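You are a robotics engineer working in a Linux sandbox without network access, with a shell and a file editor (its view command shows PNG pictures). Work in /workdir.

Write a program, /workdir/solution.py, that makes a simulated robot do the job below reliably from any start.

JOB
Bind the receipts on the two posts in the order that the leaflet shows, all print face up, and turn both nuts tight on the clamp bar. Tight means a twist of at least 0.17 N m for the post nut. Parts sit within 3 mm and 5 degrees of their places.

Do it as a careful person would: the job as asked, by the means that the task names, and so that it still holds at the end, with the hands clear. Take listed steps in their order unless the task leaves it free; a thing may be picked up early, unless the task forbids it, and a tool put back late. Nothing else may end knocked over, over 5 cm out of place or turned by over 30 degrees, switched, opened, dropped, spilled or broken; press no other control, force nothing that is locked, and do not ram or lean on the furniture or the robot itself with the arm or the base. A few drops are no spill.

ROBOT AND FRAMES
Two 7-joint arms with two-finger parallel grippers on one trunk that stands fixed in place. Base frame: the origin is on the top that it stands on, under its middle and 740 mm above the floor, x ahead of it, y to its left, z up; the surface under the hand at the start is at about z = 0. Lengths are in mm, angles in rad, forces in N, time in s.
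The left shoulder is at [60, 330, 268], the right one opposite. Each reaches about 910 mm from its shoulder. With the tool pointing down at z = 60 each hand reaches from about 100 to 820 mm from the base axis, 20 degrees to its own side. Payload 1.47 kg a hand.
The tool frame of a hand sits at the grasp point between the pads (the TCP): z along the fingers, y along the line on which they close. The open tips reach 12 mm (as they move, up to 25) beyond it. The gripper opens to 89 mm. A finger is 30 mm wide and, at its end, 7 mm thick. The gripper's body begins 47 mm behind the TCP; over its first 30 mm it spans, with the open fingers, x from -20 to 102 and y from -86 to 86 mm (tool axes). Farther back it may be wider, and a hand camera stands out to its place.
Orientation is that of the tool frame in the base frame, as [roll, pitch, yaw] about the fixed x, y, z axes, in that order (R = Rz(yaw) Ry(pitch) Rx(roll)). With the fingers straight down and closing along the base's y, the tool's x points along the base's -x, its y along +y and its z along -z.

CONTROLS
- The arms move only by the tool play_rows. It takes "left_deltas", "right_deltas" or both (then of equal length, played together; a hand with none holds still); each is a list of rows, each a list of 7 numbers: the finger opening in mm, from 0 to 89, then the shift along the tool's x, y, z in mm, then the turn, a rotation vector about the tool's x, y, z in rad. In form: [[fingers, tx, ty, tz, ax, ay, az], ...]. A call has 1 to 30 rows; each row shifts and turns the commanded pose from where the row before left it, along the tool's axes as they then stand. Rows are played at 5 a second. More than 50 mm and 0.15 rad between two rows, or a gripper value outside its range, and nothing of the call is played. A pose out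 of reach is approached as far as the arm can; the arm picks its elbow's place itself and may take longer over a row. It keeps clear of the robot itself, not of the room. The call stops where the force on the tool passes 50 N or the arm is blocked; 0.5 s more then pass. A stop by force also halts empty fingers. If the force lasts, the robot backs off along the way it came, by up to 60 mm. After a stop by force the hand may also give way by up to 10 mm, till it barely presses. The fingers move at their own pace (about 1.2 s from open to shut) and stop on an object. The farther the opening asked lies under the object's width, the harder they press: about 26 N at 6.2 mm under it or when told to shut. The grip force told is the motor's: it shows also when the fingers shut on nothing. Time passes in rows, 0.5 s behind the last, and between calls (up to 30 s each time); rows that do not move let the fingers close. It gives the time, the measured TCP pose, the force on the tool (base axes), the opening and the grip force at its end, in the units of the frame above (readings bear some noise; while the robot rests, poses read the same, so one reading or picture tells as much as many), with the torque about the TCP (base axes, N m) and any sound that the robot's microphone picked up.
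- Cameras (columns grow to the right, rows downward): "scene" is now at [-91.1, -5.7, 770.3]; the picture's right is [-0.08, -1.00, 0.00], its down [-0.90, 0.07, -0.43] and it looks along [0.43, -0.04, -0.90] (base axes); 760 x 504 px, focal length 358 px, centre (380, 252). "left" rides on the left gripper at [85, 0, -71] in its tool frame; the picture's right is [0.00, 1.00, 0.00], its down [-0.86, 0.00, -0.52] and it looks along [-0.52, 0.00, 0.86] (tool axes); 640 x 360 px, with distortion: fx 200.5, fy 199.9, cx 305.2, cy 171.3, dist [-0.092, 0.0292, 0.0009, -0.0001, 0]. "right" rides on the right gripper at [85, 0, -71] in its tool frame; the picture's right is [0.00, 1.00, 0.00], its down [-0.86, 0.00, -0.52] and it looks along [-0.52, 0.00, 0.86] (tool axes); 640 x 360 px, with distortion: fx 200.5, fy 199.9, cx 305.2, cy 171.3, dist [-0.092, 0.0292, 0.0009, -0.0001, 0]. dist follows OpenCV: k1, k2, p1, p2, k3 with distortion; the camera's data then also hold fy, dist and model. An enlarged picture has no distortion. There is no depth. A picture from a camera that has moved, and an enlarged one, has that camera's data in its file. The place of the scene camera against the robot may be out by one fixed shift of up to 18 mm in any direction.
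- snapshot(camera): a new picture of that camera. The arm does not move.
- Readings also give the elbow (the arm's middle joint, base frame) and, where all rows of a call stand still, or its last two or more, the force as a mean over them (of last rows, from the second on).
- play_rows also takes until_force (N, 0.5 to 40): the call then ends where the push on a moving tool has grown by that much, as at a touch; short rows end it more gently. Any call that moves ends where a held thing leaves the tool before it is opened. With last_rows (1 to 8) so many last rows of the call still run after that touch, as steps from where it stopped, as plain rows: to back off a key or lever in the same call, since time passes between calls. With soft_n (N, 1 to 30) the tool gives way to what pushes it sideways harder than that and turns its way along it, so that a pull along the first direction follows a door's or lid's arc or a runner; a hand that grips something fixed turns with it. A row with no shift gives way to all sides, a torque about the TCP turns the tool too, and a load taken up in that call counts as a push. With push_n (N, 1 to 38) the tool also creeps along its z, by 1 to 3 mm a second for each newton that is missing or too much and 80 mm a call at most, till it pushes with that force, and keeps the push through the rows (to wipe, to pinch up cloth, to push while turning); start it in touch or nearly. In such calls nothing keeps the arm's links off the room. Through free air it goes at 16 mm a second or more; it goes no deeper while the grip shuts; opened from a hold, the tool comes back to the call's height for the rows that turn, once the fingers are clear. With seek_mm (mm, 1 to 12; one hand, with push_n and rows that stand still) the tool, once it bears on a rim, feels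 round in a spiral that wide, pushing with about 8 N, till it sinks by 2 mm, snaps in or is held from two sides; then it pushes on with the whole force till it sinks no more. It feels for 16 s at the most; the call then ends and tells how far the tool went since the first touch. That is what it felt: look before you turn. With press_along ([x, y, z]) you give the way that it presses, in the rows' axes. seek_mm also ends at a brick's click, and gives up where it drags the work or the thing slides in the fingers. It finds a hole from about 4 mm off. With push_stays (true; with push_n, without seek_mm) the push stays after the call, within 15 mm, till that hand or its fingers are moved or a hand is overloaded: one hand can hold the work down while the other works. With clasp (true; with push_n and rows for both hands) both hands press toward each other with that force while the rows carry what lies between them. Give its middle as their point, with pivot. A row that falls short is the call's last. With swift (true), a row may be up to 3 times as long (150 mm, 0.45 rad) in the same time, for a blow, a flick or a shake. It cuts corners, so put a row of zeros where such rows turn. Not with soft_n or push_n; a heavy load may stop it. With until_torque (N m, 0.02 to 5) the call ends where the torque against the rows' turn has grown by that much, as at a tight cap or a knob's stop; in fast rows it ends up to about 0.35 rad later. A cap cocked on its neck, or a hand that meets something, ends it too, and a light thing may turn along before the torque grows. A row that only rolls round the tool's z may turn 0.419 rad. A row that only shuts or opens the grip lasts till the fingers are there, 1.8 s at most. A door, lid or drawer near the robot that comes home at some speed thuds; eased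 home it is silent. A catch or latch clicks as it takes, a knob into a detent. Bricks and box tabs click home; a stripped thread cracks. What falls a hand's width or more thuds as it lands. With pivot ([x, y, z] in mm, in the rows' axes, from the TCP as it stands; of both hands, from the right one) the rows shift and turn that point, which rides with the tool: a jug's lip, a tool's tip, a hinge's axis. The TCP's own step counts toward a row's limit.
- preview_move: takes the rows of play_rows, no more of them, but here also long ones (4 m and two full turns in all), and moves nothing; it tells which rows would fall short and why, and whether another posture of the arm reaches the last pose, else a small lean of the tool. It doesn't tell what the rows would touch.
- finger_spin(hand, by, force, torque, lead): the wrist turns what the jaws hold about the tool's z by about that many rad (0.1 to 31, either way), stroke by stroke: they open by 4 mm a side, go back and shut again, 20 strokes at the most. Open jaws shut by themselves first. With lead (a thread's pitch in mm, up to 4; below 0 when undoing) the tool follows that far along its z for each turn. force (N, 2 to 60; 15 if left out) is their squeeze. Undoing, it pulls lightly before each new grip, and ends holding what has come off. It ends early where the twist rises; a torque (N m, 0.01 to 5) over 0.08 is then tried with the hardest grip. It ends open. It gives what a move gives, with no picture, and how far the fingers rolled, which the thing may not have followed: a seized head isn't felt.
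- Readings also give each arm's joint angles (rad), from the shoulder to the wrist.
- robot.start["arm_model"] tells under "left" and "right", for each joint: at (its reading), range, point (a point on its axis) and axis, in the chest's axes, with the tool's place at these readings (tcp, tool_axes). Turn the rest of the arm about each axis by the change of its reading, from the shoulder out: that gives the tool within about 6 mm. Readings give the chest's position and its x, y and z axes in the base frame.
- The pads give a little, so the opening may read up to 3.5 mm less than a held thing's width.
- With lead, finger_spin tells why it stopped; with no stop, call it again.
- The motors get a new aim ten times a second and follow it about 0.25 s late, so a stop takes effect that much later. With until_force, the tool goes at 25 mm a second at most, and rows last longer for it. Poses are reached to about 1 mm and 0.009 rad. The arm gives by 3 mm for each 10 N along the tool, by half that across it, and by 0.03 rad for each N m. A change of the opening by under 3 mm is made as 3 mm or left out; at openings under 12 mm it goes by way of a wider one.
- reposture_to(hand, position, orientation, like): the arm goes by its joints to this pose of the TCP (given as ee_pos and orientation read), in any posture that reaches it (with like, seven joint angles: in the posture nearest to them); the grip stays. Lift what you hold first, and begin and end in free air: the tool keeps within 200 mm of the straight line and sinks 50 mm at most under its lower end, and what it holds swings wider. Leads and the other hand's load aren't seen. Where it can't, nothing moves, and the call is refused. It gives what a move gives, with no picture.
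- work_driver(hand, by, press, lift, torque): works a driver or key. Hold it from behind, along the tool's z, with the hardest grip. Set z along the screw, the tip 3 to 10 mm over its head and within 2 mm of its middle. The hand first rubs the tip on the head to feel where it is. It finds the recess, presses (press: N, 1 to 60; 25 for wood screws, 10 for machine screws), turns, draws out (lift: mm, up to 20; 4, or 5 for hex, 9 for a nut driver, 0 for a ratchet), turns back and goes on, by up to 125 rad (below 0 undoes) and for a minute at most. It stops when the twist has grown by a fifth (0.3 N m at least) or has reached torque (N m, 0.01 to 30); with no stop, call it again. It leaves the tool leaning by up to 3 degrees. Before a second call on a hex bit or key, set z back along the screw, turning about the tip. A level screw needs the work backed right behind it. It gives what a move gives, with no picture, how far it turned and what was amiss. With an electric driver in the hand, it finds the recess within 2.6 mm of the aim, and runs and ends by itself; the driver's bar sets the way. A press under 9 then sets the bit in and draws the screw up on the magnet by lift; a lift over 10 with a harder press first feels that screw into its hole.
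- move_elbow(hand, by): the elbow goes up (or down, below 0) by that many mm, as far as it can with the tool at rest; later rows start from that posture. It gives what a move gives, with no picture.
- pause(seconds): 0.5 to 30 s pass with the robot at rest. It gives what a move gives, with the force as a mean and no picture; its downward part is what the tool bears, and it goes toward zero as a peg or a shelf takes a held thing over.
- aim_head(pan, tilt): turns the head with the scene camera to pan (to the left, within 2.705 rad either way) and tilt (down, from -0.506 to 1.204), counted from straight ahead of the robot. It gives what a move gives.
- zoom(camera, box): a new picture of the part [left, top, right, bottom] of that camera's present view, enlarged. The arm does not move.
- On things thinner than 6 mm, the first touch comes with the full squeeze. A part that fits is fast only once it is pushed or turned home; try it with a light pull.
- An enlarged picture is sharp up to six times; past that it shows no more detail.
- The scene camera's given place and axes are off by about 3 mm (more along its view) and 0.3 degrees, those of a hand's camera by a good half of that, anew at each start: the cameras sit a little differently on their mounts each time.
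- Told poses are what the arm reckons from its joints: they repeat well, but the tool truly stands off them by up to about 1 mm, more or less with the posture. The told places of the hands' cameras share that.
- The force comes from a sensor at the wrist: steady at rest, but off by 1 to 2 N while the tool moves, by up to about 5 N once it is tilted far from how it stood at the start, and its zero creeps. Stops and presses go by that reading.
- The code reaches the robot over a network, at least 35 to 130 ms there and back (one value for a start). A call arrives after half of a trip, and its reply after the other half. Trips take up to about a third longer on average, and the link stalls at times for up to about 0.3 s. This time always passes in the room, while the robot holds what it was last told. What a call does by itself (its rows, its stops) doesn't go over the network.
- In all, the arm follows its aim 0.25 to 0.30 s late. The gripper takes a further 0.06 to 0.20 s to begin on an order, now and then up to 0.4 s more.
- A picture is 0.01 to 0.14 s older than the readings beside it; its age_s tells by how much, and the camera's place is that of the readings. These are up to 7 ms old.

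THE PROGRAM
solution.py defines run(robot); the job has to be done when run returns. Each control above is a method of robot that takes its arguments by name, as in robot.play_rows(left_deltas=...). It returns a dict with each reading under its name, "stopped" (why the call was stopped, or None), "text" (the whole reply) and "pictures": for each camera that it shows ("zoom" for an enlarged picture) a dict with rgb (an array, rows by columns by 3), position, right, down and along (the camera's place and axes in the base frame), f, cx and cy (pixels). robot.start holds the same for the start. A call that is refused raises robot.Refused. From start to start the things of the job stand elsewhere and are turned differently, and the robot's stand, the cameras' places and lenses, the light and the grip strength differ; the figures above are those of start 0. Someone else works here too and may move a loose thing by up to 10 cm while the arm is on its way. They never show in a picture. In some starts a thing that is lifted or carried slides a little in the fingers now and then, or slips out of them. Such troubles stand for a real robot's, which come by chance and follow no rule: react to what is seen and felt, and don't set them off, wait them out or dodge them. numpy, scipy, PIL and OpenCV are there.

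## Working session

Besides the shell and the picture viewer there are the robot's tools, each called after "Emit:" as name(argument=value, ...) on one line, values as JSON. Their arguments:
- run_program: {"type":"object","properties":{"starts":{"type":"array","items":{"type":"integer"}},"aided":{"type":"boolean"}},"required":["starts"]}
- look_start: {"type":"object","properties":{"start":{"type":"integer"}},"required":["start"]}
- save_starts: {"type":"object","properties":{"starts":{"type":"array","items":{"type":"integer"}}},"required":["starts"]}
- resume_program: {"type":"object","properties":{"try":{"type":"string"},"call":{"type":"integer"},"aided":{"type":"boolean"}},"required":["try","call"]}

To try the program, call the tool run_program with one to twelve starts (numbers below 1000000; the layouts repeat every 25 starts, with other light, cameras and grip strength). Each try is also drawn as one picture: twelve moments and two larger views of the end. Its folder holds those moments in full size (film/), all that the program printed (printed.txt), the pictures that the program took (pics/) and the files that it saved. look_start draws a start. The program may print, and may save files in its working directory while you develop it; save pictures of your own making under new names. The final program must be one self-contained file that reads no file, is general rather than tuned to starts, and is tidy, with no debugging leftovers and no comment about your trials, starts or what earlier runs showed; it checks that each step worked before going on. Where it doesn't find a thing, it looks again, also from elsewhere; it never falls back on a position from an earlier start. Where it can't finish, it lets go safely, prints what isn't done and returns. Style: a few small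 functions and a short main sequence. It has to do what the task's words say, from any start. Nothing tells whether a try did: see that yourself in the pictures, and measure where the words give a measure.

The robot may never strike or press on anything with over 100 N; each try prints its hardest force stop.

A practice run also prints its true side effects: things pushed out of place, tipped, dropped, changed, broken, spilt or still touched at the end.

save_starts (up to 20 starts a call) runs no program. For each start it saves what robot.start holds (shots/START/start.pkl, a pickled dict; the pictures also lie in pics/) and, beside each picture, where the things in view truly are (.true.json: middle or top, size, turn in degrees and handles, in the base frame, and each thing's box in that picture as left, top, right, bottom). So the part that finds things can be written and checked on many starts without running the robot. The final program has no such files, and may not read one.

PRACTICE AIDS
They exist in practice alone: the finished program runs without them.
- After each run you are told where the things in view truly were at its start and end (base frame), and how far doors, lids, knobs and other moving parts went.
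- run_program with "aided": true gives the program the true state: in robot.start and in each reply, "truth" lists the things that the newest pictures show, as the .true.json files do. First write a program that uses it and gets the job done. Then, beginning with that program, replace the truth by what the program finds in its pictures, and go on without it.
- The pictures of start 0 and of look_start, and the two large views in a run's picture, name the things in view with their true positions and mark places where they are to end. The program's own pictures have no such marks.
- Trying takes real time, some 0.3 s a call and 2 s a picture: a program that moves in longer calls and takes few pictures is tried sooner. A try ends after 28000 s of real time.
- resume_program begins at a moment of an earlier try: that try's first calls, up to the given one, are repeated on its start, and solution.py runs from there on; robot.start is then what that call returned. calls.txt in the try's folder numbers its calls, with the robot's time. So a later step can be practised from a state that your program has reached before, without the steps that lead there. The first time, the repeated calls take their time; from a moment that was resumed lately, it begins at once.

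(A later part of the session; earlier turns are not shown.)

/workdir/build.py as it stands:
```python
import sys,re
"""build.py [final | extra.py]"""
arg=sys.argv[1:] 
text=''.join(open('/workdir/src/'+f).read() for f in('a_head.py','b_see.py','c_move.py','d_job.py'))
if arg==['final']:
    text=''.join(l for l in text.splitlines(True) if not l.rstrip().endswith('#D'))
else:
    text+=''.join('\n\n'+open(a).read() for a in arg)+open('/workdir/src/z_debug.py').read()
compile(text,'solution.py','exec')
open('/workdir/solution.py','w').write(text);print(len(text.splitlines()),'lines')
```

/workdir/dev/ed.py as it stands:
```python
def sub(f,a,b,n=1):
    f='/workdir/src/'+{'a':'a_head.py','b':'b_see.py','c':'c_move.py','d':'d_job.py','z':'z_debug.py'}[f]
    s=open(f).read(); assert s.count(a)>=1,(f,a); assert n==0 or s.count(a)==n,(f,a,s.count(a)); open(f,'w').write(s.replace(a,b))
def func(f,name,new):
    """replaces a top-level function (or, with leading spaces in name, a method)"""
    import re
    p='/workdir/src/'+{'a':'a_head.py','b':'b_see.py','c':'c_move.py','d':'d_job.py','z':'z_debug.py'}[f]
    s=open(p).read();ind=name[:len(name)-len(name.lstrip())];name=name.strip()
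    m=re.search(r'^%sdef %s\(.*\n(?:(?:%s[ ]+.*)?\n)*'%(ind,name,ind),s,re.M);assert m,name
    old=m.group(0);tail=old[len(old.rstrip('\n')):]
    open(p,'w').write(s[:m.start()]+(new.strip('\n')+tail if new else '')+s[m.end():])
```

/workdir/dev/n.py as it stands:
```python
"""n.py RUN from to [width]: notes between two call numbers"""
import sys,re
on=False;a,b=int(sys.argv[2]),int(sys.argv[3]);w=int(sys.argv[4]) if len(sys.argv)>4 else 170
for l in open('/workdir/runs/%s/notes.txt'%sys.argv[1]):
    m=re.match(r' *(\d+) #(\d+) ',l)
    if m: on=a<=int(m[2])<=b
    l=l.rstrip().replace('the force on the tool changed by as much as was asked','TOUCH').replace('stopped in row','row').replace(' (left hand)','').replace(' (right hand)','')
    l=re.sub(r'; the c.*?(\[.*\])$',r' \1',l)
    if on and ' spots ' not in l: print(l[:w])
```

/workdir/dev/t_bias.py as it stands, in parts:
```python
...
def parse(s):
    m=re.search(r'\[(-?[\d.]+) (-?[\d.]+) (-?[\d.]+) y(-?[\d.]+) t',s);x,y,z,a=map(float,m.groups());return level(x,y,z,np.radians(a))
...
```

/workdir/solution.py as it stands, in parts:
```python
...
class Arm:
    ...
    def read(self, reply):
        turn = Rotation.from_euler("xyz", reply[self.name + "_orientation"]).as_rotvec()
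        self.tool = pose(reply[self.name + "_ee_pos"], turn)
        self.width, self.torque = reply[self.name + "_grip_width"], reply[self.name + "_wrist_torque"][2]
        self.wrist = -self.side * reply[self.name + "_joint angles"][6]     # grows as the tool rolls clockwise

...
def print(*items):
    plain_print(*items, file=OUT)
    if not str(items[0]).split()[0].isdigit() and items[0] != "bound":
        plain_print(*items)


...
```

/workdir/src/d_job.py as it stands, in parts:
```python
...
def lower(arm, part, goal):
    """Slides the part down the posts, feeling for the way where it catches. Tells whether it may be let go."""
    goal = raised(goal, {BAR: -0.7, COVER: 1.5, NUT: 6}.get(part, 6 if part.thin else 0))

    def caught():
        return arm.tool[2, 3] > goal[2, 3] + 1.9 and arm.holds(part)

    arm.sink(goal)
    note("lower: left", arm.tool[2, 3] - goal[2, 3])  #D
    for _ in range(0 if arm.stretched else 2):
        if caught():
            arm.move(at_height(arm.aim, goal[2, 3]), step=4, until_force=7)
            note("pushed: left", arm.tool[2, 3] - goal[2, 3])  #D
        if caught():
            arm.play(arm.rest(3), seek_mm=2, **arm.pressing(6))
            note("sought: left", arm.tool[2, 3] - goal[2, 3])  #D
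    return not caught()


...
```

Emit:
resume_program(try="052_start259", call=415)

```text
start 259: the program ran to its end; ended at 1352 s after 562 calls; force stops 0; side effects: none; picture: runs/060_start259/film.png
truly, at the start (base frame, mm): binder back middle [290.0, -52.0, 44.0], turned -91.0 degrees; receipt wad middle [387.0, 183.0, 6.0], turned 84.0 degrees; tab divider middle [276.0, -278.0, 13.0], turned -87.0 degrees; receipt wad middle [167.0, 142.0, 6.0], turned 95.0 degrees; tab divider middle [446.0, -270.0, 13.0], turned -87.0 degrees; receipt wad middle [477.0, 160.0, 6.0], turned -89.0 degrees; tab divider middle [191.0, -282.0, 13.0], turned -87.0 degrees; receipt wad middle [272.0, 228.0, 6.0], turned 112.0 degrees; tab divider middle [361.0, -274.0, 13.0], turned -87.0 degrees; binder cover middle [277.0, 236.0, 14.0], turned 61.0 degrees; clamp bar middle [451.0, 60.0, 5.0], turned -8.0 degrees; post nut middle [283.0, 69.0, 8.0], turned -39.0 degrees; post nut middle [157.0, -131.0, 8.0], turned -55.0 degrees; divider rest middle [319.0, -269.0, 6.0], turned -87.0 degrees; cover rest middle [475.0, -40.0, 6.0], turned -90.0 degrees; leaflet middle [629.0, -40.0, 133.0], turned -90.0 degrees
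truly, at the end (base frame, mm): binder back middle [290.0, -52.0, 44.0], turned -91.0 degrees; receipt wad middle [291.0, -46.0, 15.0], turned -91.0 degrees; tab divider middle [291.0, -53.0, 22.0], turned -91.0 degrees; receipt wad middle [290.0, -46.0, 29.0], turned -91.0 degrees; tab divider middle [290.0, -53.0, 35.0], turned -92.0 degrees; receipt wad middle [290.0, -47.0, 42.0], turned -91.0 degrees; tab divider middle [290.0, -53.0, 49.0], turned -92.0 degrees; receipt wad middle [290.0, -46.0, 56.0], turned -92.0 degrees; tab divider middle [291.0, -53.0, 67.0], turned -92.0 degrees; binder cover middle [171.0, -14.0, 2.0], turned 68.0 degrees; clamp bar middle [451.0, 60.0, 5.0], turned -8.0 degrees; post nut middle [283.0, 69.0, 8.0], turned -39.0 degrees; post nut middle [157.0, -131.0, 8.0], turned -55.0 degrees; ribbon cassette middle [230.0, 480.0, 16.0], turned -90.0 degrees; divider rest middle [319.0, -269.0, 6.0], turned -87.0 degrees; thumb nut middle [230.0, 395.0, 8.0], turned -90.0 degrees
end: robot time 1352, calls 562, cpu 19
```

```bash
cd /workdir; grep -v "examine\|LIFT 5[67]\|GRIP" runs/060_start259/notes.txt | cut -c1-160
```

```text
 492 #12 take cover [168.6 -18.7 24.8 y68.0 t14.3] short 0 [-0.48  1.06 -1.78] tips 1.71 width 56.80
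 517 #28 take cover [170.0 -19.8 24.7 y68.3 t14.3] short 0 [ 0.45  0.5  -1.56] tips 1.61 width 56.80
 541 #44 take cover [169.4 -19.3 25.1 y68.6 t14.3] short 0 [ 0.21  0.25 -1.34] tips 1.81 width 56.80
 564 #58 take cover [169.6 -19.4 25.1 y68.2 t14.3] short 0 [-0.09  0.35 -0.78] tips 1.05 width 56.80
 591 #76 take cover [169.3 -18.7 25.1 y68.5 t14.3] short 0 [-0.77  0.23 -1.44] tips 1.65 width 56.80
 614 #90 take cover [168.6 -20.2 24.9 y68.2 t14.3] short 0 [-0.06  0.27 -0.86] tips 1.03 width 56.80
 638 #105 take cover [169.2 -18.9 24.9 y68.0 t14.3] short 0 [-0.64  0.51 -0.98] tips 1.02 width 56.80
 661 #119 take cover [169.2 -20.3 25.2 y68.5 t14.3] short 0 [-0.56  0.91 -1.4 ] tips 1.70 width 56.80
 689 #138 take cover [169.6 -19.9 24.9 y68.1 t14.3] short 0 [-0.33  0.07 -0.86] tips 0.93 width 56.80
 713 #154 take cover [168.7 -19.5 25.0 y68.2 t14.3] short 0 [-0.83  0.41 -0.85] tips 0.94 width 56.80
 736 #168 take cover [169.2 -19.7 24.9 y68.5 t14.3] short 0 [-0.38  0.31 -1.67] tips 1.75 width 56.80
 758 #182 take cover [169.5 -19.5 24.9 y68.4 t14.3] short 0 [-0.3  -0.01 -1.68] tips 1.77 width 56.80
 781 #197 take cover [169.4 -19.2 25.0 y67.9 t14.3] short 0 [-0.44  0.4  -0.52] tips 0.72 width 56.80
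 804 #211 take cover [169.3 -19.8 24.6 y68.2 t14.3] short 0 [-1.02  0.41 -1.65] tips 1.38 width 56.80
 832 #230 take cover [169.4 -20.6 24.8 y68.4 t14.3] short 0 [-0.3   0.41 -1.6 ] tips 1.59 width 56.80
 855 #244 take cover [169.9 -19.5 25.1 y68.0 t14.3] short 0 [-0.64  0.88 -1.14] tips 1.34 width 56.80
 878 #259 take cover [169.8 -20.5 25.0 y68.5 t14.3] short 0 [-0.84  0.48 -0.87] tips 0.91 width 56.80
 904 #276 take cover [169.4 -19.3 25.1 y68.2 t14.3] short 0 [-0.5   0.3  -1.41] tips 1.63 width 56.80
 927 #290 take cover [169.6 -20.1 24.9 y67.8 t14.3] short 0 [-1.05  0.28 -1.58] tips 1.53 width 56.80
 951 #305 take cover [169.2 -19.6 24.9 y68.4 t14.3] short 0 [-0.67  1.14 -1.17] tips 1.19 width 56.80
 973 #319 take cover [170.2 -20.1 25.0 y68.2 t14.3] short 0 [-0.23  0.8  -0.88] tips 1.13 width 56.80
 996 #333 take cover [169.8 -20.1 25.1 y68.2 t14.3] short 0 [-0.59  0.58 -0.82] tips 1.01 width 56.80
1018 #347 take cover [169.7 -19.7 24.9 y68.4 t14.3] short 0 [-0.72  0.51 -1.55] tips 1.52 width 56.80
1042 #361 take cover [169.6 -19.8 25.0 y68.2 t14.3] short 0 [-0.65  0.58 -1.38] tips 1.53 width 56.80
1065 #375 take cover [170.1 -19.4 24.9 y68.6 t14.3] short 0 [-0.6   0.56 -1.17] tips 1.21 width 56.80
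1089 #391 take cover [170.0 -19.5 24.9 y68.5 t14.3] short 0 [-0.99  0.72 -1.93] tips 1.81 width 56.80
1114 #407 take cover [169.8 -19.7 25.1 y68.3 t14.3] short 0 [-0.22  0.68 -1.24] tips 1.53 width 56.80
1140 #425 take cover [170.1 -19.6 24.8 y68.1 t14.3] short 0 [-1.27  0.75 -1.94] tips 1.71 width 56.80
1166 #441 take cover [169.8 -21.4 25.0 y67.3 t14.3] short 0 [-0.59  0.67 -1.35] tips 1.53 width 56.80
1194 #460 take cover [170.1 -20.0 24.9 y67.7 t14.3] short 0 [-1.39  0.78 -0.76] tips 0.60 width 56.80
1217 #475 take cover [170.2 -19.6 25.0 y68.4 t14.3] short 0 [-1.14  0.82 -0.94] tips 0.92 width 56.80
1245 #493 take cover [170.2 -19.6 24.9 y68.2 t14.3] short 0 [-0.14  1.01 -1.42] tips 1.54 width 56.80
1270 #509 take cover [170.3 -19.8 24.9 y67.3 t14.3] short 0 [-0.27  0.62 -1.16] tips 1.35 width 56.80
1296 #526 take cover [170.1 -19.1 25.0 y67.7 t14.3] short 0 [-0.56  0.26 -1.25] tips 1.42 width 56.80
1304 #531   ! right [169.1 -19.6 26.2 y67.8 t14.4] w 56.80 F [0.3, -0.4, 0.8] stopped in row 7 (right hand): the force on the tool changed by as much as was ask
1319 #541 take cover [169.4 -18.7 25.0 y68.1 t14.3] short 0 [ 0.48  0.14 -1.14] tips 1.52 width 56.80
1342 #555 take cover [168.7 -18.5 25.1 y67.7 t14.3] short 0 [ 0.44  0.3  -0.65] tips 1.12 width 56.80
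end: robot time 1352, calls 562, cpu 19
```

```bash
cd /workdir; cp -r src src_v8; for s in 052_start255 052_start267 052_start271 051_start224; do echo "== $s"; awk '/take purple/ && !f {f=1} f{print} /take cover/ && f{exit}' runs/$s/notes.txt | grep -v "survey\|pinpoint\|posts \[\|resync" | cut -c1-150 | sed 's/stopped in row//; s/(right hand): the//;s/(left hand): the//' | tail -n +5 | head -36; done; echo; python dev/n.py 052_start259 430 470 150 | grep -v "survey\|pinpoint\|posts \[\|resync"
```

```text
== 052_start255
 488 #417 examine blue wad flat 1.00 [304.1 -139.8 62.1 y-89.7 t0.0] [] 124
 491 #421 examine purple divider flat 0.50 None ['0.88 [304.5 -140.0 62.7 y-89.9 t1.9]'] 126
 491 #423 lies at purple divider [0.58] [-0.7 -1.5 0.1 y-0.3 t0.0] 128
 491 #424 examine purple divider flat 0.50 None ['0.90 [304.4 -140.3 62.3 y-89.9 t1.9]'] 129
 496 #428 examine purple divider flat 0.73 [392.8 -251.0 6.3 y-93.2 t7.0] [] 131
 509 #431 examine purple divider flat 0.91 [392.0 -254.0 9.4 y-93.4 t6.5] [] 132
 509 #433 choose right [3.14 0.   0.25] 1.01
 512 #435 examine purple divider flat 1.00 [391.6 -254.0 10.2 y-93.2 t6.5] [] 133
 522 #440 take purple divider [391.6 -257.3 29.8 y86.7 t7.8] short -2.68 [-0.89 -0.21 -0.37] width 55.10
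 528 #446 in hand [0.88 1.  ] [-0.1 -0.5 0.1 y0.9 t0.8] 134
 528 #447 examine blue wad flat 1.00 [301.6 -138.8 62.2 y-89.6 t0.1] [] 135
 530 #450 examine blue wad flat 0.50 None ['1.00 [301.0 -138.8 61.1 y-89.5 t0.0]'] 137
 534 #455 in hand [0.89 1.  ] [-0.1 0.0 -0.9 y-0.0 t3.1] 139
 534 #456 examine blue wad flat 0.99 [304.1 -139.3 62.1 y-90.0 t0.1] [] 140
 537 #461 in hand [0.88 1.  ] [-0.0 0.1 -0.1 y-0.0 t1.5] 144
 543 #468 sink [0.63 0.42 0.57 0.6  0.12]
 543 #468 engage: left 0.01
 543 #469 in hand [0.82 0.56] [-0.1 -0.5 0.2 y-0.2 t2.8] 147
 546 #472 sink [0.12 0.12 0.3 ]
 546 #472 lower: left 0.71
 550 #477 examine purple divider flat 0.87 [302.6 -139.0 67.9 y-89.6 t4.0] [] 148
 550 #479 lies at purple divider [0.67] [-1.2 0.8 0.7 y-0.3 t0.0] 150
 550 #480 examine purple divider flat 0.87 [303.1 -139.0 67.9 y-89.5 t3.9] [] 151
 550 #480 on posts purple divider [-0.4 0.5 4.5 y-0.3 t3.9]
Setback: the purple divider does not lie in its seat
 562 #488 examine purple divider flat 0.86 [304.4 -140.6 68.9 y-90.2 t4.0] [] 154
 562 #490 lies at purple divider [0.51] [0.3 -0.7 -0.0 y-1.0 t0.0] 156
 562 #491 examine purple divider flat 0.88 [304.0 -140.4 68.8 y-90.3 t3.8] [] 157
 562 #491 on posts purple divider [-0.3 -0.8 5.4 y-1.6 t3.8]
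 562 #493 choose right [3.14 0.   0.25] 0.88
 569 #495 examine purple divider flat 1.00 [303.5 -139.5 68.5 y-90.2 t3.9] [] 158
 579 #500 take purple divider [303.5 -146.5 91.6 y89.8 t18.2] short -2.66 [-0.08  0.04 -0.63] width 47.90
 581 #504 choose right [  3.14 -25.     0.25] 1.85
 583 #506 examine purple divider flat 0.92 [302.3 -141.6 65.0 y-89.6 t3.9] [] 159
 593 #511 take purple divider [302.6 -173.5 86.5 y90.4 t18.2] short -3.01 [-0.26 -0.   -0.66] width 54.80
 594 #512 sink [0.89]
== 052_start267
 442 #394 sink [0.45 0.7  0.63 0.51 0.44]
 442 #394 engage: left 0.26
 442 #395 in hand [0.83 0.79] [0.8 0.1 -0.9 y-0.0 t0.0] 127
 445 #398 sink [0.47 0.6  0.93]
 445 #398 lower: left 1.46
 449 #403 examine purple divider flat 0.90 [190.9 -11.6 67.0 y-33.8 t5.0] [] 128
Setback: the purple divider does not lie in its seat
 462 #412 examine purple divider flat 0.87 [191.0 -11.4 66.8 y-33.9 t5.0] [] 132
 462 #414 lies at purple divider [0.53] [0.8 0.3 0.1 y0.0 t0.0] 134
 462 #415 examine purple divider flat 0.91 [190.6 -11.3 67.2 y-33.9 t5.1] [] 135
 462 #415 on posts purple divider [0.4 1.7 3.7 y-0.3 t5.0]
 469 #419 choose left [0.   0.   0.25] 0.98
 474 #421 examine purple divider flat 1.00 [188.6 -12.8 68.4 y-33.4 t5.0] [] 136
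 483 #426 take purple divider [182.6 -8.4 91.4 y-33.2 t19.3] short -2.93 [ 0.18  0.49 -0.13] width 48.10
 486 #430 choose left [  0.   -25.     0.25] 1.94
 487 #432 examine purple divider flat 0.92 [188.5 -14.1 63.1 y-33.6 t0.3] [] 137
 496 #437 take purple divider [163.2 2.9 86.6 y-33.6 t14.4] short -2.74 [-0.3  -0.11  0.25] width 54.70
 498 #438 sink [1.7]
 498 #438 lower: left -0.52
 502 #443 examine purple divider flat 0.85 [189.5 -12.8 68.3 y-33.6 t4.5] [] 138
 502 #445 lies at purple divider [0.62] [0.9 -0.1 0.0 y-0.0 t0.0] 140
 502 #446 examine purple divider flat 0.83 [189.7 -12.7 68.1 y-33.2 t4.9] [] 141
 502 #446 on posts purple divider [0.7 0.9 4.6 y0.7 t4.9]
Setback: the purple divider does not lie in its seat
 515 #454 examine purple divider flat 0.85 [191.4 -11.0 66.6 y-34.4 t5.0] [] 144
 515 #456 lies at purple divider [0.53] [0.9 0.2 0.2 y0.1 t0.0] 146
 515 #457 examine purple divider flat 0.86 [191.1 -11.1 66.4 y-34.4 t5.1] [] 147
 515 #457 on posts purple divider [0.7 2.0 3.3 y-0.4 t5.1]
 522 #461 examine cover flat 1.00 [301.3 28.3 -6.5 y158.0 t0.1] [] 149
 522 #463 choose right [0.   0.   0.25] 1.31
 529 #465 examine cover flat 1.00 [308.2 28.5 2.1 y158.1 t0.0] [] 150
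 536 #468   ! right [312.9 26.7 22.5 y158.2 t14.5] w 66.70 F [0.0, -0.2, 0.5]  5  force on the tool changed by as much 
 539 #470 take cover [313.2 26.5 23.8 y158.1 t14.3] short 0.83 [ 0.12  0.3  -0.79] width 56.80
== 052_start271
 526 #477 sink [0.91 0.07 0.16 0.03 0.44]
 526 #477 engage: left -0.10
 526 #478 in hand [0.97 0.88] [-0.3 0.1 -0.5 y-0.0 t0.7] 139
 529 #481   ! right [320.4 58.7 87.2 y0.3 t0.2] w 54.80 F [0.3, -0.8, 0.1]  3  force on the tool changed by as much as 
 529 #481 sink [1.07 0.1  0.13]
 529 #481 lower: left 1.50
 533 #486 examine purple divider flat 0.92 [320.8 59.4 68.3 y0.8 t4.6] [] 140
 533 #488 lies at purple divider [0.55] [-0.3 0.6 -0.2 y0.1 t0.0] 142
 533 #489 examine purple divider flat 0.92 [320.7 59.2 68.3 y0.9 t4.6] [] 143
 533 #489 on posts purple divider [-0.1 1.0 4.6 y0.1 t4.6]
Setback: the purple divider does not lie in its seat
 545 #497 examine purple divider flat 0.88 [320.5 58.5 68.2 y0.4 t4.3] [] 146
 545 #499 lies at purple divider [0.52] [-0.5 0.6 0.1 y0.4 t0.0] 148
 545 #500 examine purple divider flat 0.86 [320.3 58.2 68.0 y0.4 t4.4] [] 149
 545 #500 on posts purple divider [-0.2 0.6 4.2 y0.1 t4.4]
 545 #502 choose left [0.   0.   0.25] 1.04
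 548 #504 examine purple divider flat 0.98 [320.7 58.8 67.8 y0.4 t4.4] [] 150
 557 #509 take purple divider [317.0 58.2 91.6 y0.0 t10.3] short -2.37 [ 1.2   2.21 -1.98] width 48.40
 560 #513 choose left [  0.   -25.     0.25] 2.00
 561 #515 examine purple divider flat 1.00 [321.0 58.8 67.8 y0.2 t4.4] [] 151
 571 #520 take purple divider [292.3 58.1 93.5 y-0.1 t10.3] short -2.47 [ 0.78  1.52 -2.06] width 48.00
 574 #524 choose left [ 0.   25.    0.25] 2.07
 576 #526 examine purple divider flat 1.00 [321.1 59.9 68.3 y-0.4 t4.4] [] 152
 584 #531 take purple divider [342.3 59.2 90.4 y-0.8 t10.3] short -2.70 [ 1.31  2.3  -1.58] width 48.40
 587 #535 choose left [0.   0.   0.25] 2.53
 589 #537 examine purple divider flat 1.00 [320.9 59.8 68.1 y-0.4 t4.4] [] 153
 598 #542 take purple divider [317.2 59.2 91.9 y-0.7 t10.3] short -2.64 [ 0.75  1.18 -1.28] width 48.80
Setback: the purple divider could not be gripped
 611 #552 examine purple divider flat 0.86 [321.0 58.7 63.0 y-0.2 t2.0] [] 156
 611 #554 lies at purple divider [0.6] [0.5 -0.3 -0.7 y0.1 t0.0] 158
 611 #555 examine purple divider flat 0.86 [320.7 58.4 63.0 y-0.2 t2.0] [] 159
 611 #555 on posts purple divider [0.4 0.0 -0.8 y0.2 t2.0]
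 617 #559 examine cover flat 1.00 [326.4 -209.0 -2.0 y-157.0 t0.0] [] 161
 617 #561 choose right [3.14 0.   0.25] 0.72
 622 #563 examine cover flat 1.00 [320.5 -205.9 2.8 y-157.0 t0.0] [] 162
 630 #566   ! right [316.6 -207.8 22.6 y22.8 t14.3] w 66.80 F [-0.2, -0.9, 0.9]  6  force on the tool changed by as muc
== 051_start224
 506 #437 sink [0.68 0.26 0.57 0.25 0.25]
 506 #437 engage: left -0.54
 506 #438 in hand [0.89 0.74] [-0.2 0.2 -0.4 y-0.0 t0.8] 138
 509 #441 sink [0.45 0.24 0.71]
 509 #441 lower: left 1.16
 514 #446 examine purple divider flat 0.91 [327.7 -267.0 67.4 y1.2 t4.4] [] 139
 514 #448 examine purple divider flat 0.91 [327.7 -267.5 68.3 y0.7 t4.0] [] 141
 514 #448 on posts purple divider [-0.2 0.9 4.5 y-0.3 t4.0]
Setback: the purple divider does not lie in its seat
 523 #456 examine purple divider flat 0.90 [328.1 -267.2 67.8 y1.0 t4.2] [] 144
 523 #458 examine purple divider flat 0.92 [328.2 -267.2 67.7 y1.1 t4.3] [] 146
 523 #458 on posts purple divider [-0.0 1.4 3.4 y0.1 t4.4]
 523 #460 choose right [0.   0.   0.25] 0.71
 526 #462 examine purple divider flat 0.92 [328.1 -268.1 67.4 y1.0 t4.3] [] 147
 534 #466 take purple divider [324.4 -267.9 91.3 y1.1 t10.1] short -3.12 [-0.1   0.04 -0.13] width 48.00
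 536 #470 choose right [ 0.   25.    0.25] 1.76
 538 #472 examine purple divider flat 0.88 [328.0 -269.3 64.4 y1.1 t1.4] [] 148
 546 #476 take purple divider [347.0 -269.1 88.4 y1.0 t15.7] short -2.99 [ 0.62 -0.59 -0.66] width 48.40
 549 #480 choose right [ 3.14 25.    0.25] 2.00
 555 #482 examine purple divider flat 0.88 [327.6 -267.0 63.0 y0.7 t1.4] [] 149
 563 #486 take purple divider [307.4 -267.4 86.0 y-179.2 t13.0] short -3.05 [ 0.14 -0.41 -0.37] width 55.00
 564 #487 sink [0.56]
 564 #487 lower: left -0.23
 568 #492 examine purple divider flat 0.98 [328.1 -267.3 63.1 y1.1 t0.1] [] 150
 568 #494 examine purple divider flat 1.00 [328.1 -267.0 63.2 y1.1 t0.1] [] 152
 568 #494 on posts purple divider [-1.0 0.5 -1.4 y-0.2 t0.1]
 576 #498 examine cover flat 1.00 [147.5 120.0 -0.9 y-45.8 t0.1] [] 154
 576 #500 choose left [3.14 0.   0.25] 0.93
 586 #503 examine cover flat 1.00 [146.3 106.0 2.7 y-45.8 t0.0] [] 155
 592 #505   ! left [148.8 102.5 22.7 y134.1 t14.4] w 67.10 F [-0.6, 1.3, 2.4]  4  force on the tool changed by as much a
 595 #507 take cover [150.0 102.1 24.3 y134.2 t14.3] short 0.33 [-0.53  0.02 -0.53] width 56.90

 499 #432 in hand [1.   0.85 0.9 ] [0.2 0.0 -0.2 y-0.2 t0.2] 132
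 505 #439 sink [0.07 0.14 0.59 0.41 0.09]
 505 #439 engage: left -0.25
 505 #440 in hand [0.99 0.62 0.9 ] [-0.0 -0.1 -0.5 y0.2 t0.3] 135
 510 #444   ! right [290.9 -42.2 94.8 y-91.1 t11.8] w 56.80 F [-0.2, 0.0, 0.2] row 2: TOUCH; the  []
 510 #444 sink [0.25 0.24 0.4  0.31]
 510 #444 lower: left 4.36
 511 #445   ! right [291.0 -42.3 94.4 y-91.1 t11.9] w 56.80 F [-0.1, -0.4, -0.3] row 3: TOUCH; the  []
 511 #445 pushed: left 3.96
 517 #446   ! right [289.8 -41.8 87.3 y-91.1 t12.2] w 57.30 F [0.2, -1.2, 0.9] row 3: it sank and bears again, or is held from two sides ['the right t
 517 #446 sought: left -3.14
 521 #451 examine cover flat 0.98 [290.2 -45.1 66.5 y-91.3 t0.1] [] 136
 521 #453 lies at cover [0.98] [-0.9 -0.7 -0.4 y-0.1 t0.1] 138
 528 #457 examine clamp bar flat 1.00 [448.5 68.0 -0.0 y-8.3 t0.1] [] 140
 528 #459 choose left [3.14 0.   0.  ] 1.77
 535 #461 examine clamp bar flat 1.00 [451.2 60.9 9.4 y-8.2 t0.0] [] 141
 546 #466 take clamp bar [451.2 60.9 27.5 y171.8 t0.0] short -0.59 [ 0.13 -1.38 -0.28] width 18.10
```

```bash
cd /workdir && cat > dev/e.py <<'EOF'
from ed import *
sub('d','''.get(part, 6 if part.thin else 0))''','''.get(part, 4 if part.thin else 0))''')
EOF
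(cd dev && python e.py); cat dev/tw.py; python dev/tw.py '052_*' | cut -c1-330
```

```text
import sys,re,glob
for d in sorted(glob.glob('/workdir/runs/'+sys.argv[1])):
    print(d.split('/')[-1]);cur=[]
    for l in open(d+'/notes.txt'):
        if ' turn [' in l: cur.append(float(l.split('twist ')[1].split()[0]))
        elif cur and ' ! ' not in l: print('   ',' '.join('%.0f'%(100*c) for c in cur));cur=[]
052_start250
    7 4 4 4 7 -1 7 8 8 5 12 12 11 5 7 12 11 6 6 4 10 13 13 12 22 16 11 6 37
    2 2 -2 2 4 3 5 8 9 4 8 6 6 6 5 13 10 12 16 18 16 16 17 19 15 7 1 9 21 11 5 14 22 16 3 17 19 17 0 7 23
    33 18 9 -1 31
052_start253
    -3 5 3 -2 2 7 6 3 6 4 4 10 9 7 13 12 9 10 15 15 12 3 15 14 23 29
    1 0 -4 4 2 1 2 -2 3 4 0 6 5 3 5 7 10 8 7 9 10 13 17 14 31 19 5 15 33
    45 24
052_start254
    1 -2 -4 -4 2 6 3 6 4 7 7 9 8 7 5 6 10 10 11 9 7 12 10 12 33 19 3 22
    -1 3 -3 -1 -2 2 2 -1 4 1 2 4 5 5 4 6 5 10 5 8 7 15 14 15 39 24
    33 16 1 18 33
052_start255
    -1 1 7 3 2 8 7 6 3 3 1 5 8 4 0 6 5 6 4 2 11 4 22 20 3 -2 33
    3 4 4 4 5 4 3 4 8 8 9 8 4 4 4 9 6 10 7 7 7 11 11 9 8 7 21 17 2 -1 24 14 -4 -4 20 13 5 5 28
    11 28 13 -5 8 28
052_start257
    2 6 6 8 8 11 10 9 -5 4 9 7 9 10 12 12 13 13 14 15 13 15 16 39 22
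    1 4 2 -1 3 4 1 -3 -3 2 6 6 8 8 7 9 13 7 10 16 11 13 12 8 15 33 16 2 11 35
    10 -4 35 13 12 -5 39
052_start259
    4 -1 3 3 3 2 3 4 5 4 5 10 9 14 12 13 15 8 12 14 13 14 16 15 20 31 16 3 -8 39
    -3 -3 0 3 0 1 3 1 2 7 9 7 8 12 8 8 10 12 12 14 11 14 15 11 10 1 19 43 32
    25 41
052_start260
    -4 4 7 8 -2 8 5 6 -1 8 7 -5 6 -1 8 9 9 9 12 12 11 12 12 14 12 28 17 0 5 30
    1 2 -3 -4 3 -5 -1 4 7 5 7 8 8 8 7 9 5 6 2 7 1 6 29 20 8 -2 24
    -3 34 17 9 -4 35
052_start264
    4 5 1 4 3 6 8 7 10 11 11 11 12 14 11 4 -4 12 13 14 17 12 11 13 15 19 4 -2 26 20 9 2 27
    1 0 -1 3 4 4 3 4 1 0 7 10 7 -2 8 5 13 8 10 13 9 12 3 14 18 12 13 11 5 -2 13 13 6 -3 34 24
    24 22
052_start267
    4 4 1 2 7 4 4 4 9 10 9 9 10 14 13 13 15 14 17 14 12 11 -1 12 12 15 16 15 16 12 -1 33 16 3 2 33
    2 -1 -1 1 1 -3 -2 3 7 5 6 6 5 4 8 8 8 15 14 9 10 14 11 17 12 3 -4 22 23
    -6 24 21 20 9 5 34
052_start268
    5 0 3 3 0 5 8 5 11 10 9 6 10 10 3 4 3 6 5 15 14 13 13 17 17 15 14 4 12 18 14 12 4 13 18 21 12 -2 13 21 7 0 19 16 9 -1 12 17 12 0 12 22 14 0 8 21 13 1 13 19 2 2 10 15 8 -1 4 19 12 -3 9 19 7 -1 6 20 13 0 6 16 11 -4 -2 18 6 -1 6 20 13 2 9 19 12 0 1 14 11 1 3 18 12 -1 0 15 9 -2 1 18 12 1 1 17 9 -1 2 19 10 1 2 15
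    20 5 -2 27 16 5 -3 27
    -3 -2 2 -3 0 0 1 -1 0 4 6 1 7 10 5 10 6 14 14 10 13 18 17 18 21 21 7 1 30 28
    17 14 3 25 27
052_start270
    2 -4 4 3 -1 5 5 4 8 7 10 9 10 10 8 13 13 9 14 9 7 8 8 10 40 24
    -2 0 2 4 5 4 2 5 1 7 9 8 11 9 10 10 14 10 11 12 14 13 15 11 29 22
    0 30 23
052_start271
    -3 5 6 8 6 6 3 7 7 7 7 9 8 9 8 10 11 12 11 12 4 12 2 9 42 32
    3 2 0 1 3 5 4 3 4 7 1 8 9 9 9 8 10 9 11 11 10 8 3 6 9 9 33 21 4 5 33
    21 5 -5 40 29
```

```bash
cd /workdir && python build.py final && python - <<'EOF'
import ast,re,collections
src=open('solution.py').read()
t=ast.parse(src)
words=collections.Counter(re.findall(r'[A-Za-z_]\w*',src))
for n in ast.walk(t):
    if isinstance(n,(ast.FunctionDef,ast.ClassDef)) and words[n.name]<2: print('unused',n.name)
    if isinstance(n,ast.FunctionDef):
        names=[x.id for x in ast.walk(n) if isinstance(x,ast.Name) and isinstance(x.ctx,ast.Load)]
        for a in n.args.args:
            if a.arg not in names and a.arg!='self': print('unused arg',n.name,a.arg)
        for x in ast.walk(n):
            if isinstance(x,ast.Name) and isinstance(x.ctx,ast.Store) and x.id not in names and x.id!='_': print('unused local',n.name,x.id)
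        if n.end_lineno-n.lineno>24: print('long',n.name,n.end_lineno-n.lineno+1)
for n in t.body:
    if isinstance(n,ast.Assign):
        for x in n.targets:
            if isinstance(x,ast.Name) and words[x.id]<2: print('unused const',x.id)
for i,l in enumerate(src.splitlines(),1):
    if len(l)>120: print(i,len(l),l.strip())
EOF
```

```text
1483 lines
long fit 27
unused run
126 126 *itertools.product((18, 35, 60), [(0.5, 0, 0), (-0.5, 0, 0), (1.1, 0, 0), (-1.1, 0, 0), (0, 0.4, 0), (0, -0.4, 0)])]
217 121 """The outline of a nut that has fallen over, and its hole if the eye sees one. On edge, its boss points along -x."""
239 121 """The part's edges as the eye sees them: rows of point, tangent and group (0 outline, 1 holes or posts, 2 label)."""
291 121 pixels, along, rims = (project(picture, apply(place, p)) for p in (edges[:, :3], edges[:, :3] + edges[:, 3:6], rims))
392 127 return len(points) > 0 and likeness(picture, sample(picture["smooth"], project(picture, points[None])), part).mean() > 0.25
406 124 marks = np.maximum(*(cv2.morphologyEx(light, kind, np.ones((9, 9))) for kind in (cv2.MORPH_TOPHAT, cv2.MORPH_BLACKHAT)))
420 121 return min(shares) > 0.7 and np.linalg.norm((found - place)[:3, 3]) < 3 and looks_right(picture, part, found, blocks)
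429 121 for patch in patches(picture, part, plane, extent, 2) for i in range(turns) for shift in shifts] + [plane]
591 122 """Goes straight down until it touches. The first legs are short, and each makes up for the play in the joints."""
746 126 seats = [self.seat(NUT, post) for post in range(2)] if part.nut else [at for bound, at in self.stack if bound == part]
800 125 best = max(best, (*detect(picture, part, plane, (extent, extent), blocks, anyhow), part), key=lambda fit: fit[0])
810 123 """In which way and at which level pose a part is seen to lie. The survey goes on only as far as they are asked for."""
872 137 place, shares = fit(picture, back, level(*place[:2, 3], BACK.size[2], yaw_of(place)), (1.5, 0.002), [*blocks, *arm.blocks()])
892 124 better = place @ level(*(left + right) / 2, np.arctan2(right[1] - left[1], right[0] - left[0])) @ level(*-marks.mean(0))
944 123 depth = {BACK: 7, BAR: 7, BAR_ON_EDGE: 7, NUT: 11, NUT_ON_EDGE: 20, NUT_FACE_DOWN: 16}.get(part, min(10, part.size[2]))
960 128 points = [contour(outline(BACK), np.zeros(3))[:, :3], contour(outline(COVER, -2), np.zeros(3), top, top)[:, :3] - (6, 0, 0),
986 134 """Turn, offset along the part and lean of the holds to choose from. What has fallen over is held so that it can be swung back."""
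995 122 return [*itertools.product((0, np.pi), (-45, -30), (1.0, 0.85)), *itertools.product((0, np.pi), (0, -25), [0.25])]
1004 132 return hold @ pose(turn={BAR_ON_EDGE: (0.65, 0, 0), NUT_ON_EDGE: (0, 1.2, 0), NUT_FACE_DOWN: (0, -1.4, 0)}.get(part, (0, 0, 0)))
1017 123 flush = part.thin and (part == COVER or job.setbacks or job.tried)     # only a fingertip's corner gets at its edge
1086 121 """Grips the part and lifts it. At the binder it may be jammed on a post, so it is levelled and drawn straight up."""
1108 126 lie, place = identify(visit(job, place), lies(part), raised(place, part.size[2] - lie.size[2]), fallen=fallen)
1137 125 """Lays the part on a free spot and returns that. One that has fallen over is set down slanted, so that it falls back."""
1145 132 and 215 < wrist_reach(arm, tool) < 700 and awkwardness(job, arm, part, tool) < 3 and not near_wall(hover(tool))][:6]
1158 121 return job.at_binder(place) * way @ away / np.linalg.norm(way) / np.linalg.norm(away) - np.linalg.norm(way) / 300
1215 135 for view in sorted((viewpoint(goal, 1), viewpoint(goal, -1)), key=lambda view: np.linalg.norm((view - arm.aim)[:2, 3]))
1253 122 """Eases a thin sheet just onto the posts. Tells whether both went through, for one that does not swings the sheet."""
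1312 125 return grasp_at(job, part, place, lambda _, hold: [] if part == NUT and tilt_of(hold) > 0.1 else [[hover(place @ hold)]])
1377 125 slant = level(0, -15 * np.cos(swing) - 6 * np.sin(swing), 0, -swing) @ pose(turn=(0, lean, 0)) @ level(0, 0, 0, roll)
1380 122 grips = [level(*nut[:3, 3], turner.bearing(nut) + twist) @ holding(NUT, nut, 0, 0, 0) for twist in (-1.4, 0, 1.4)]
```

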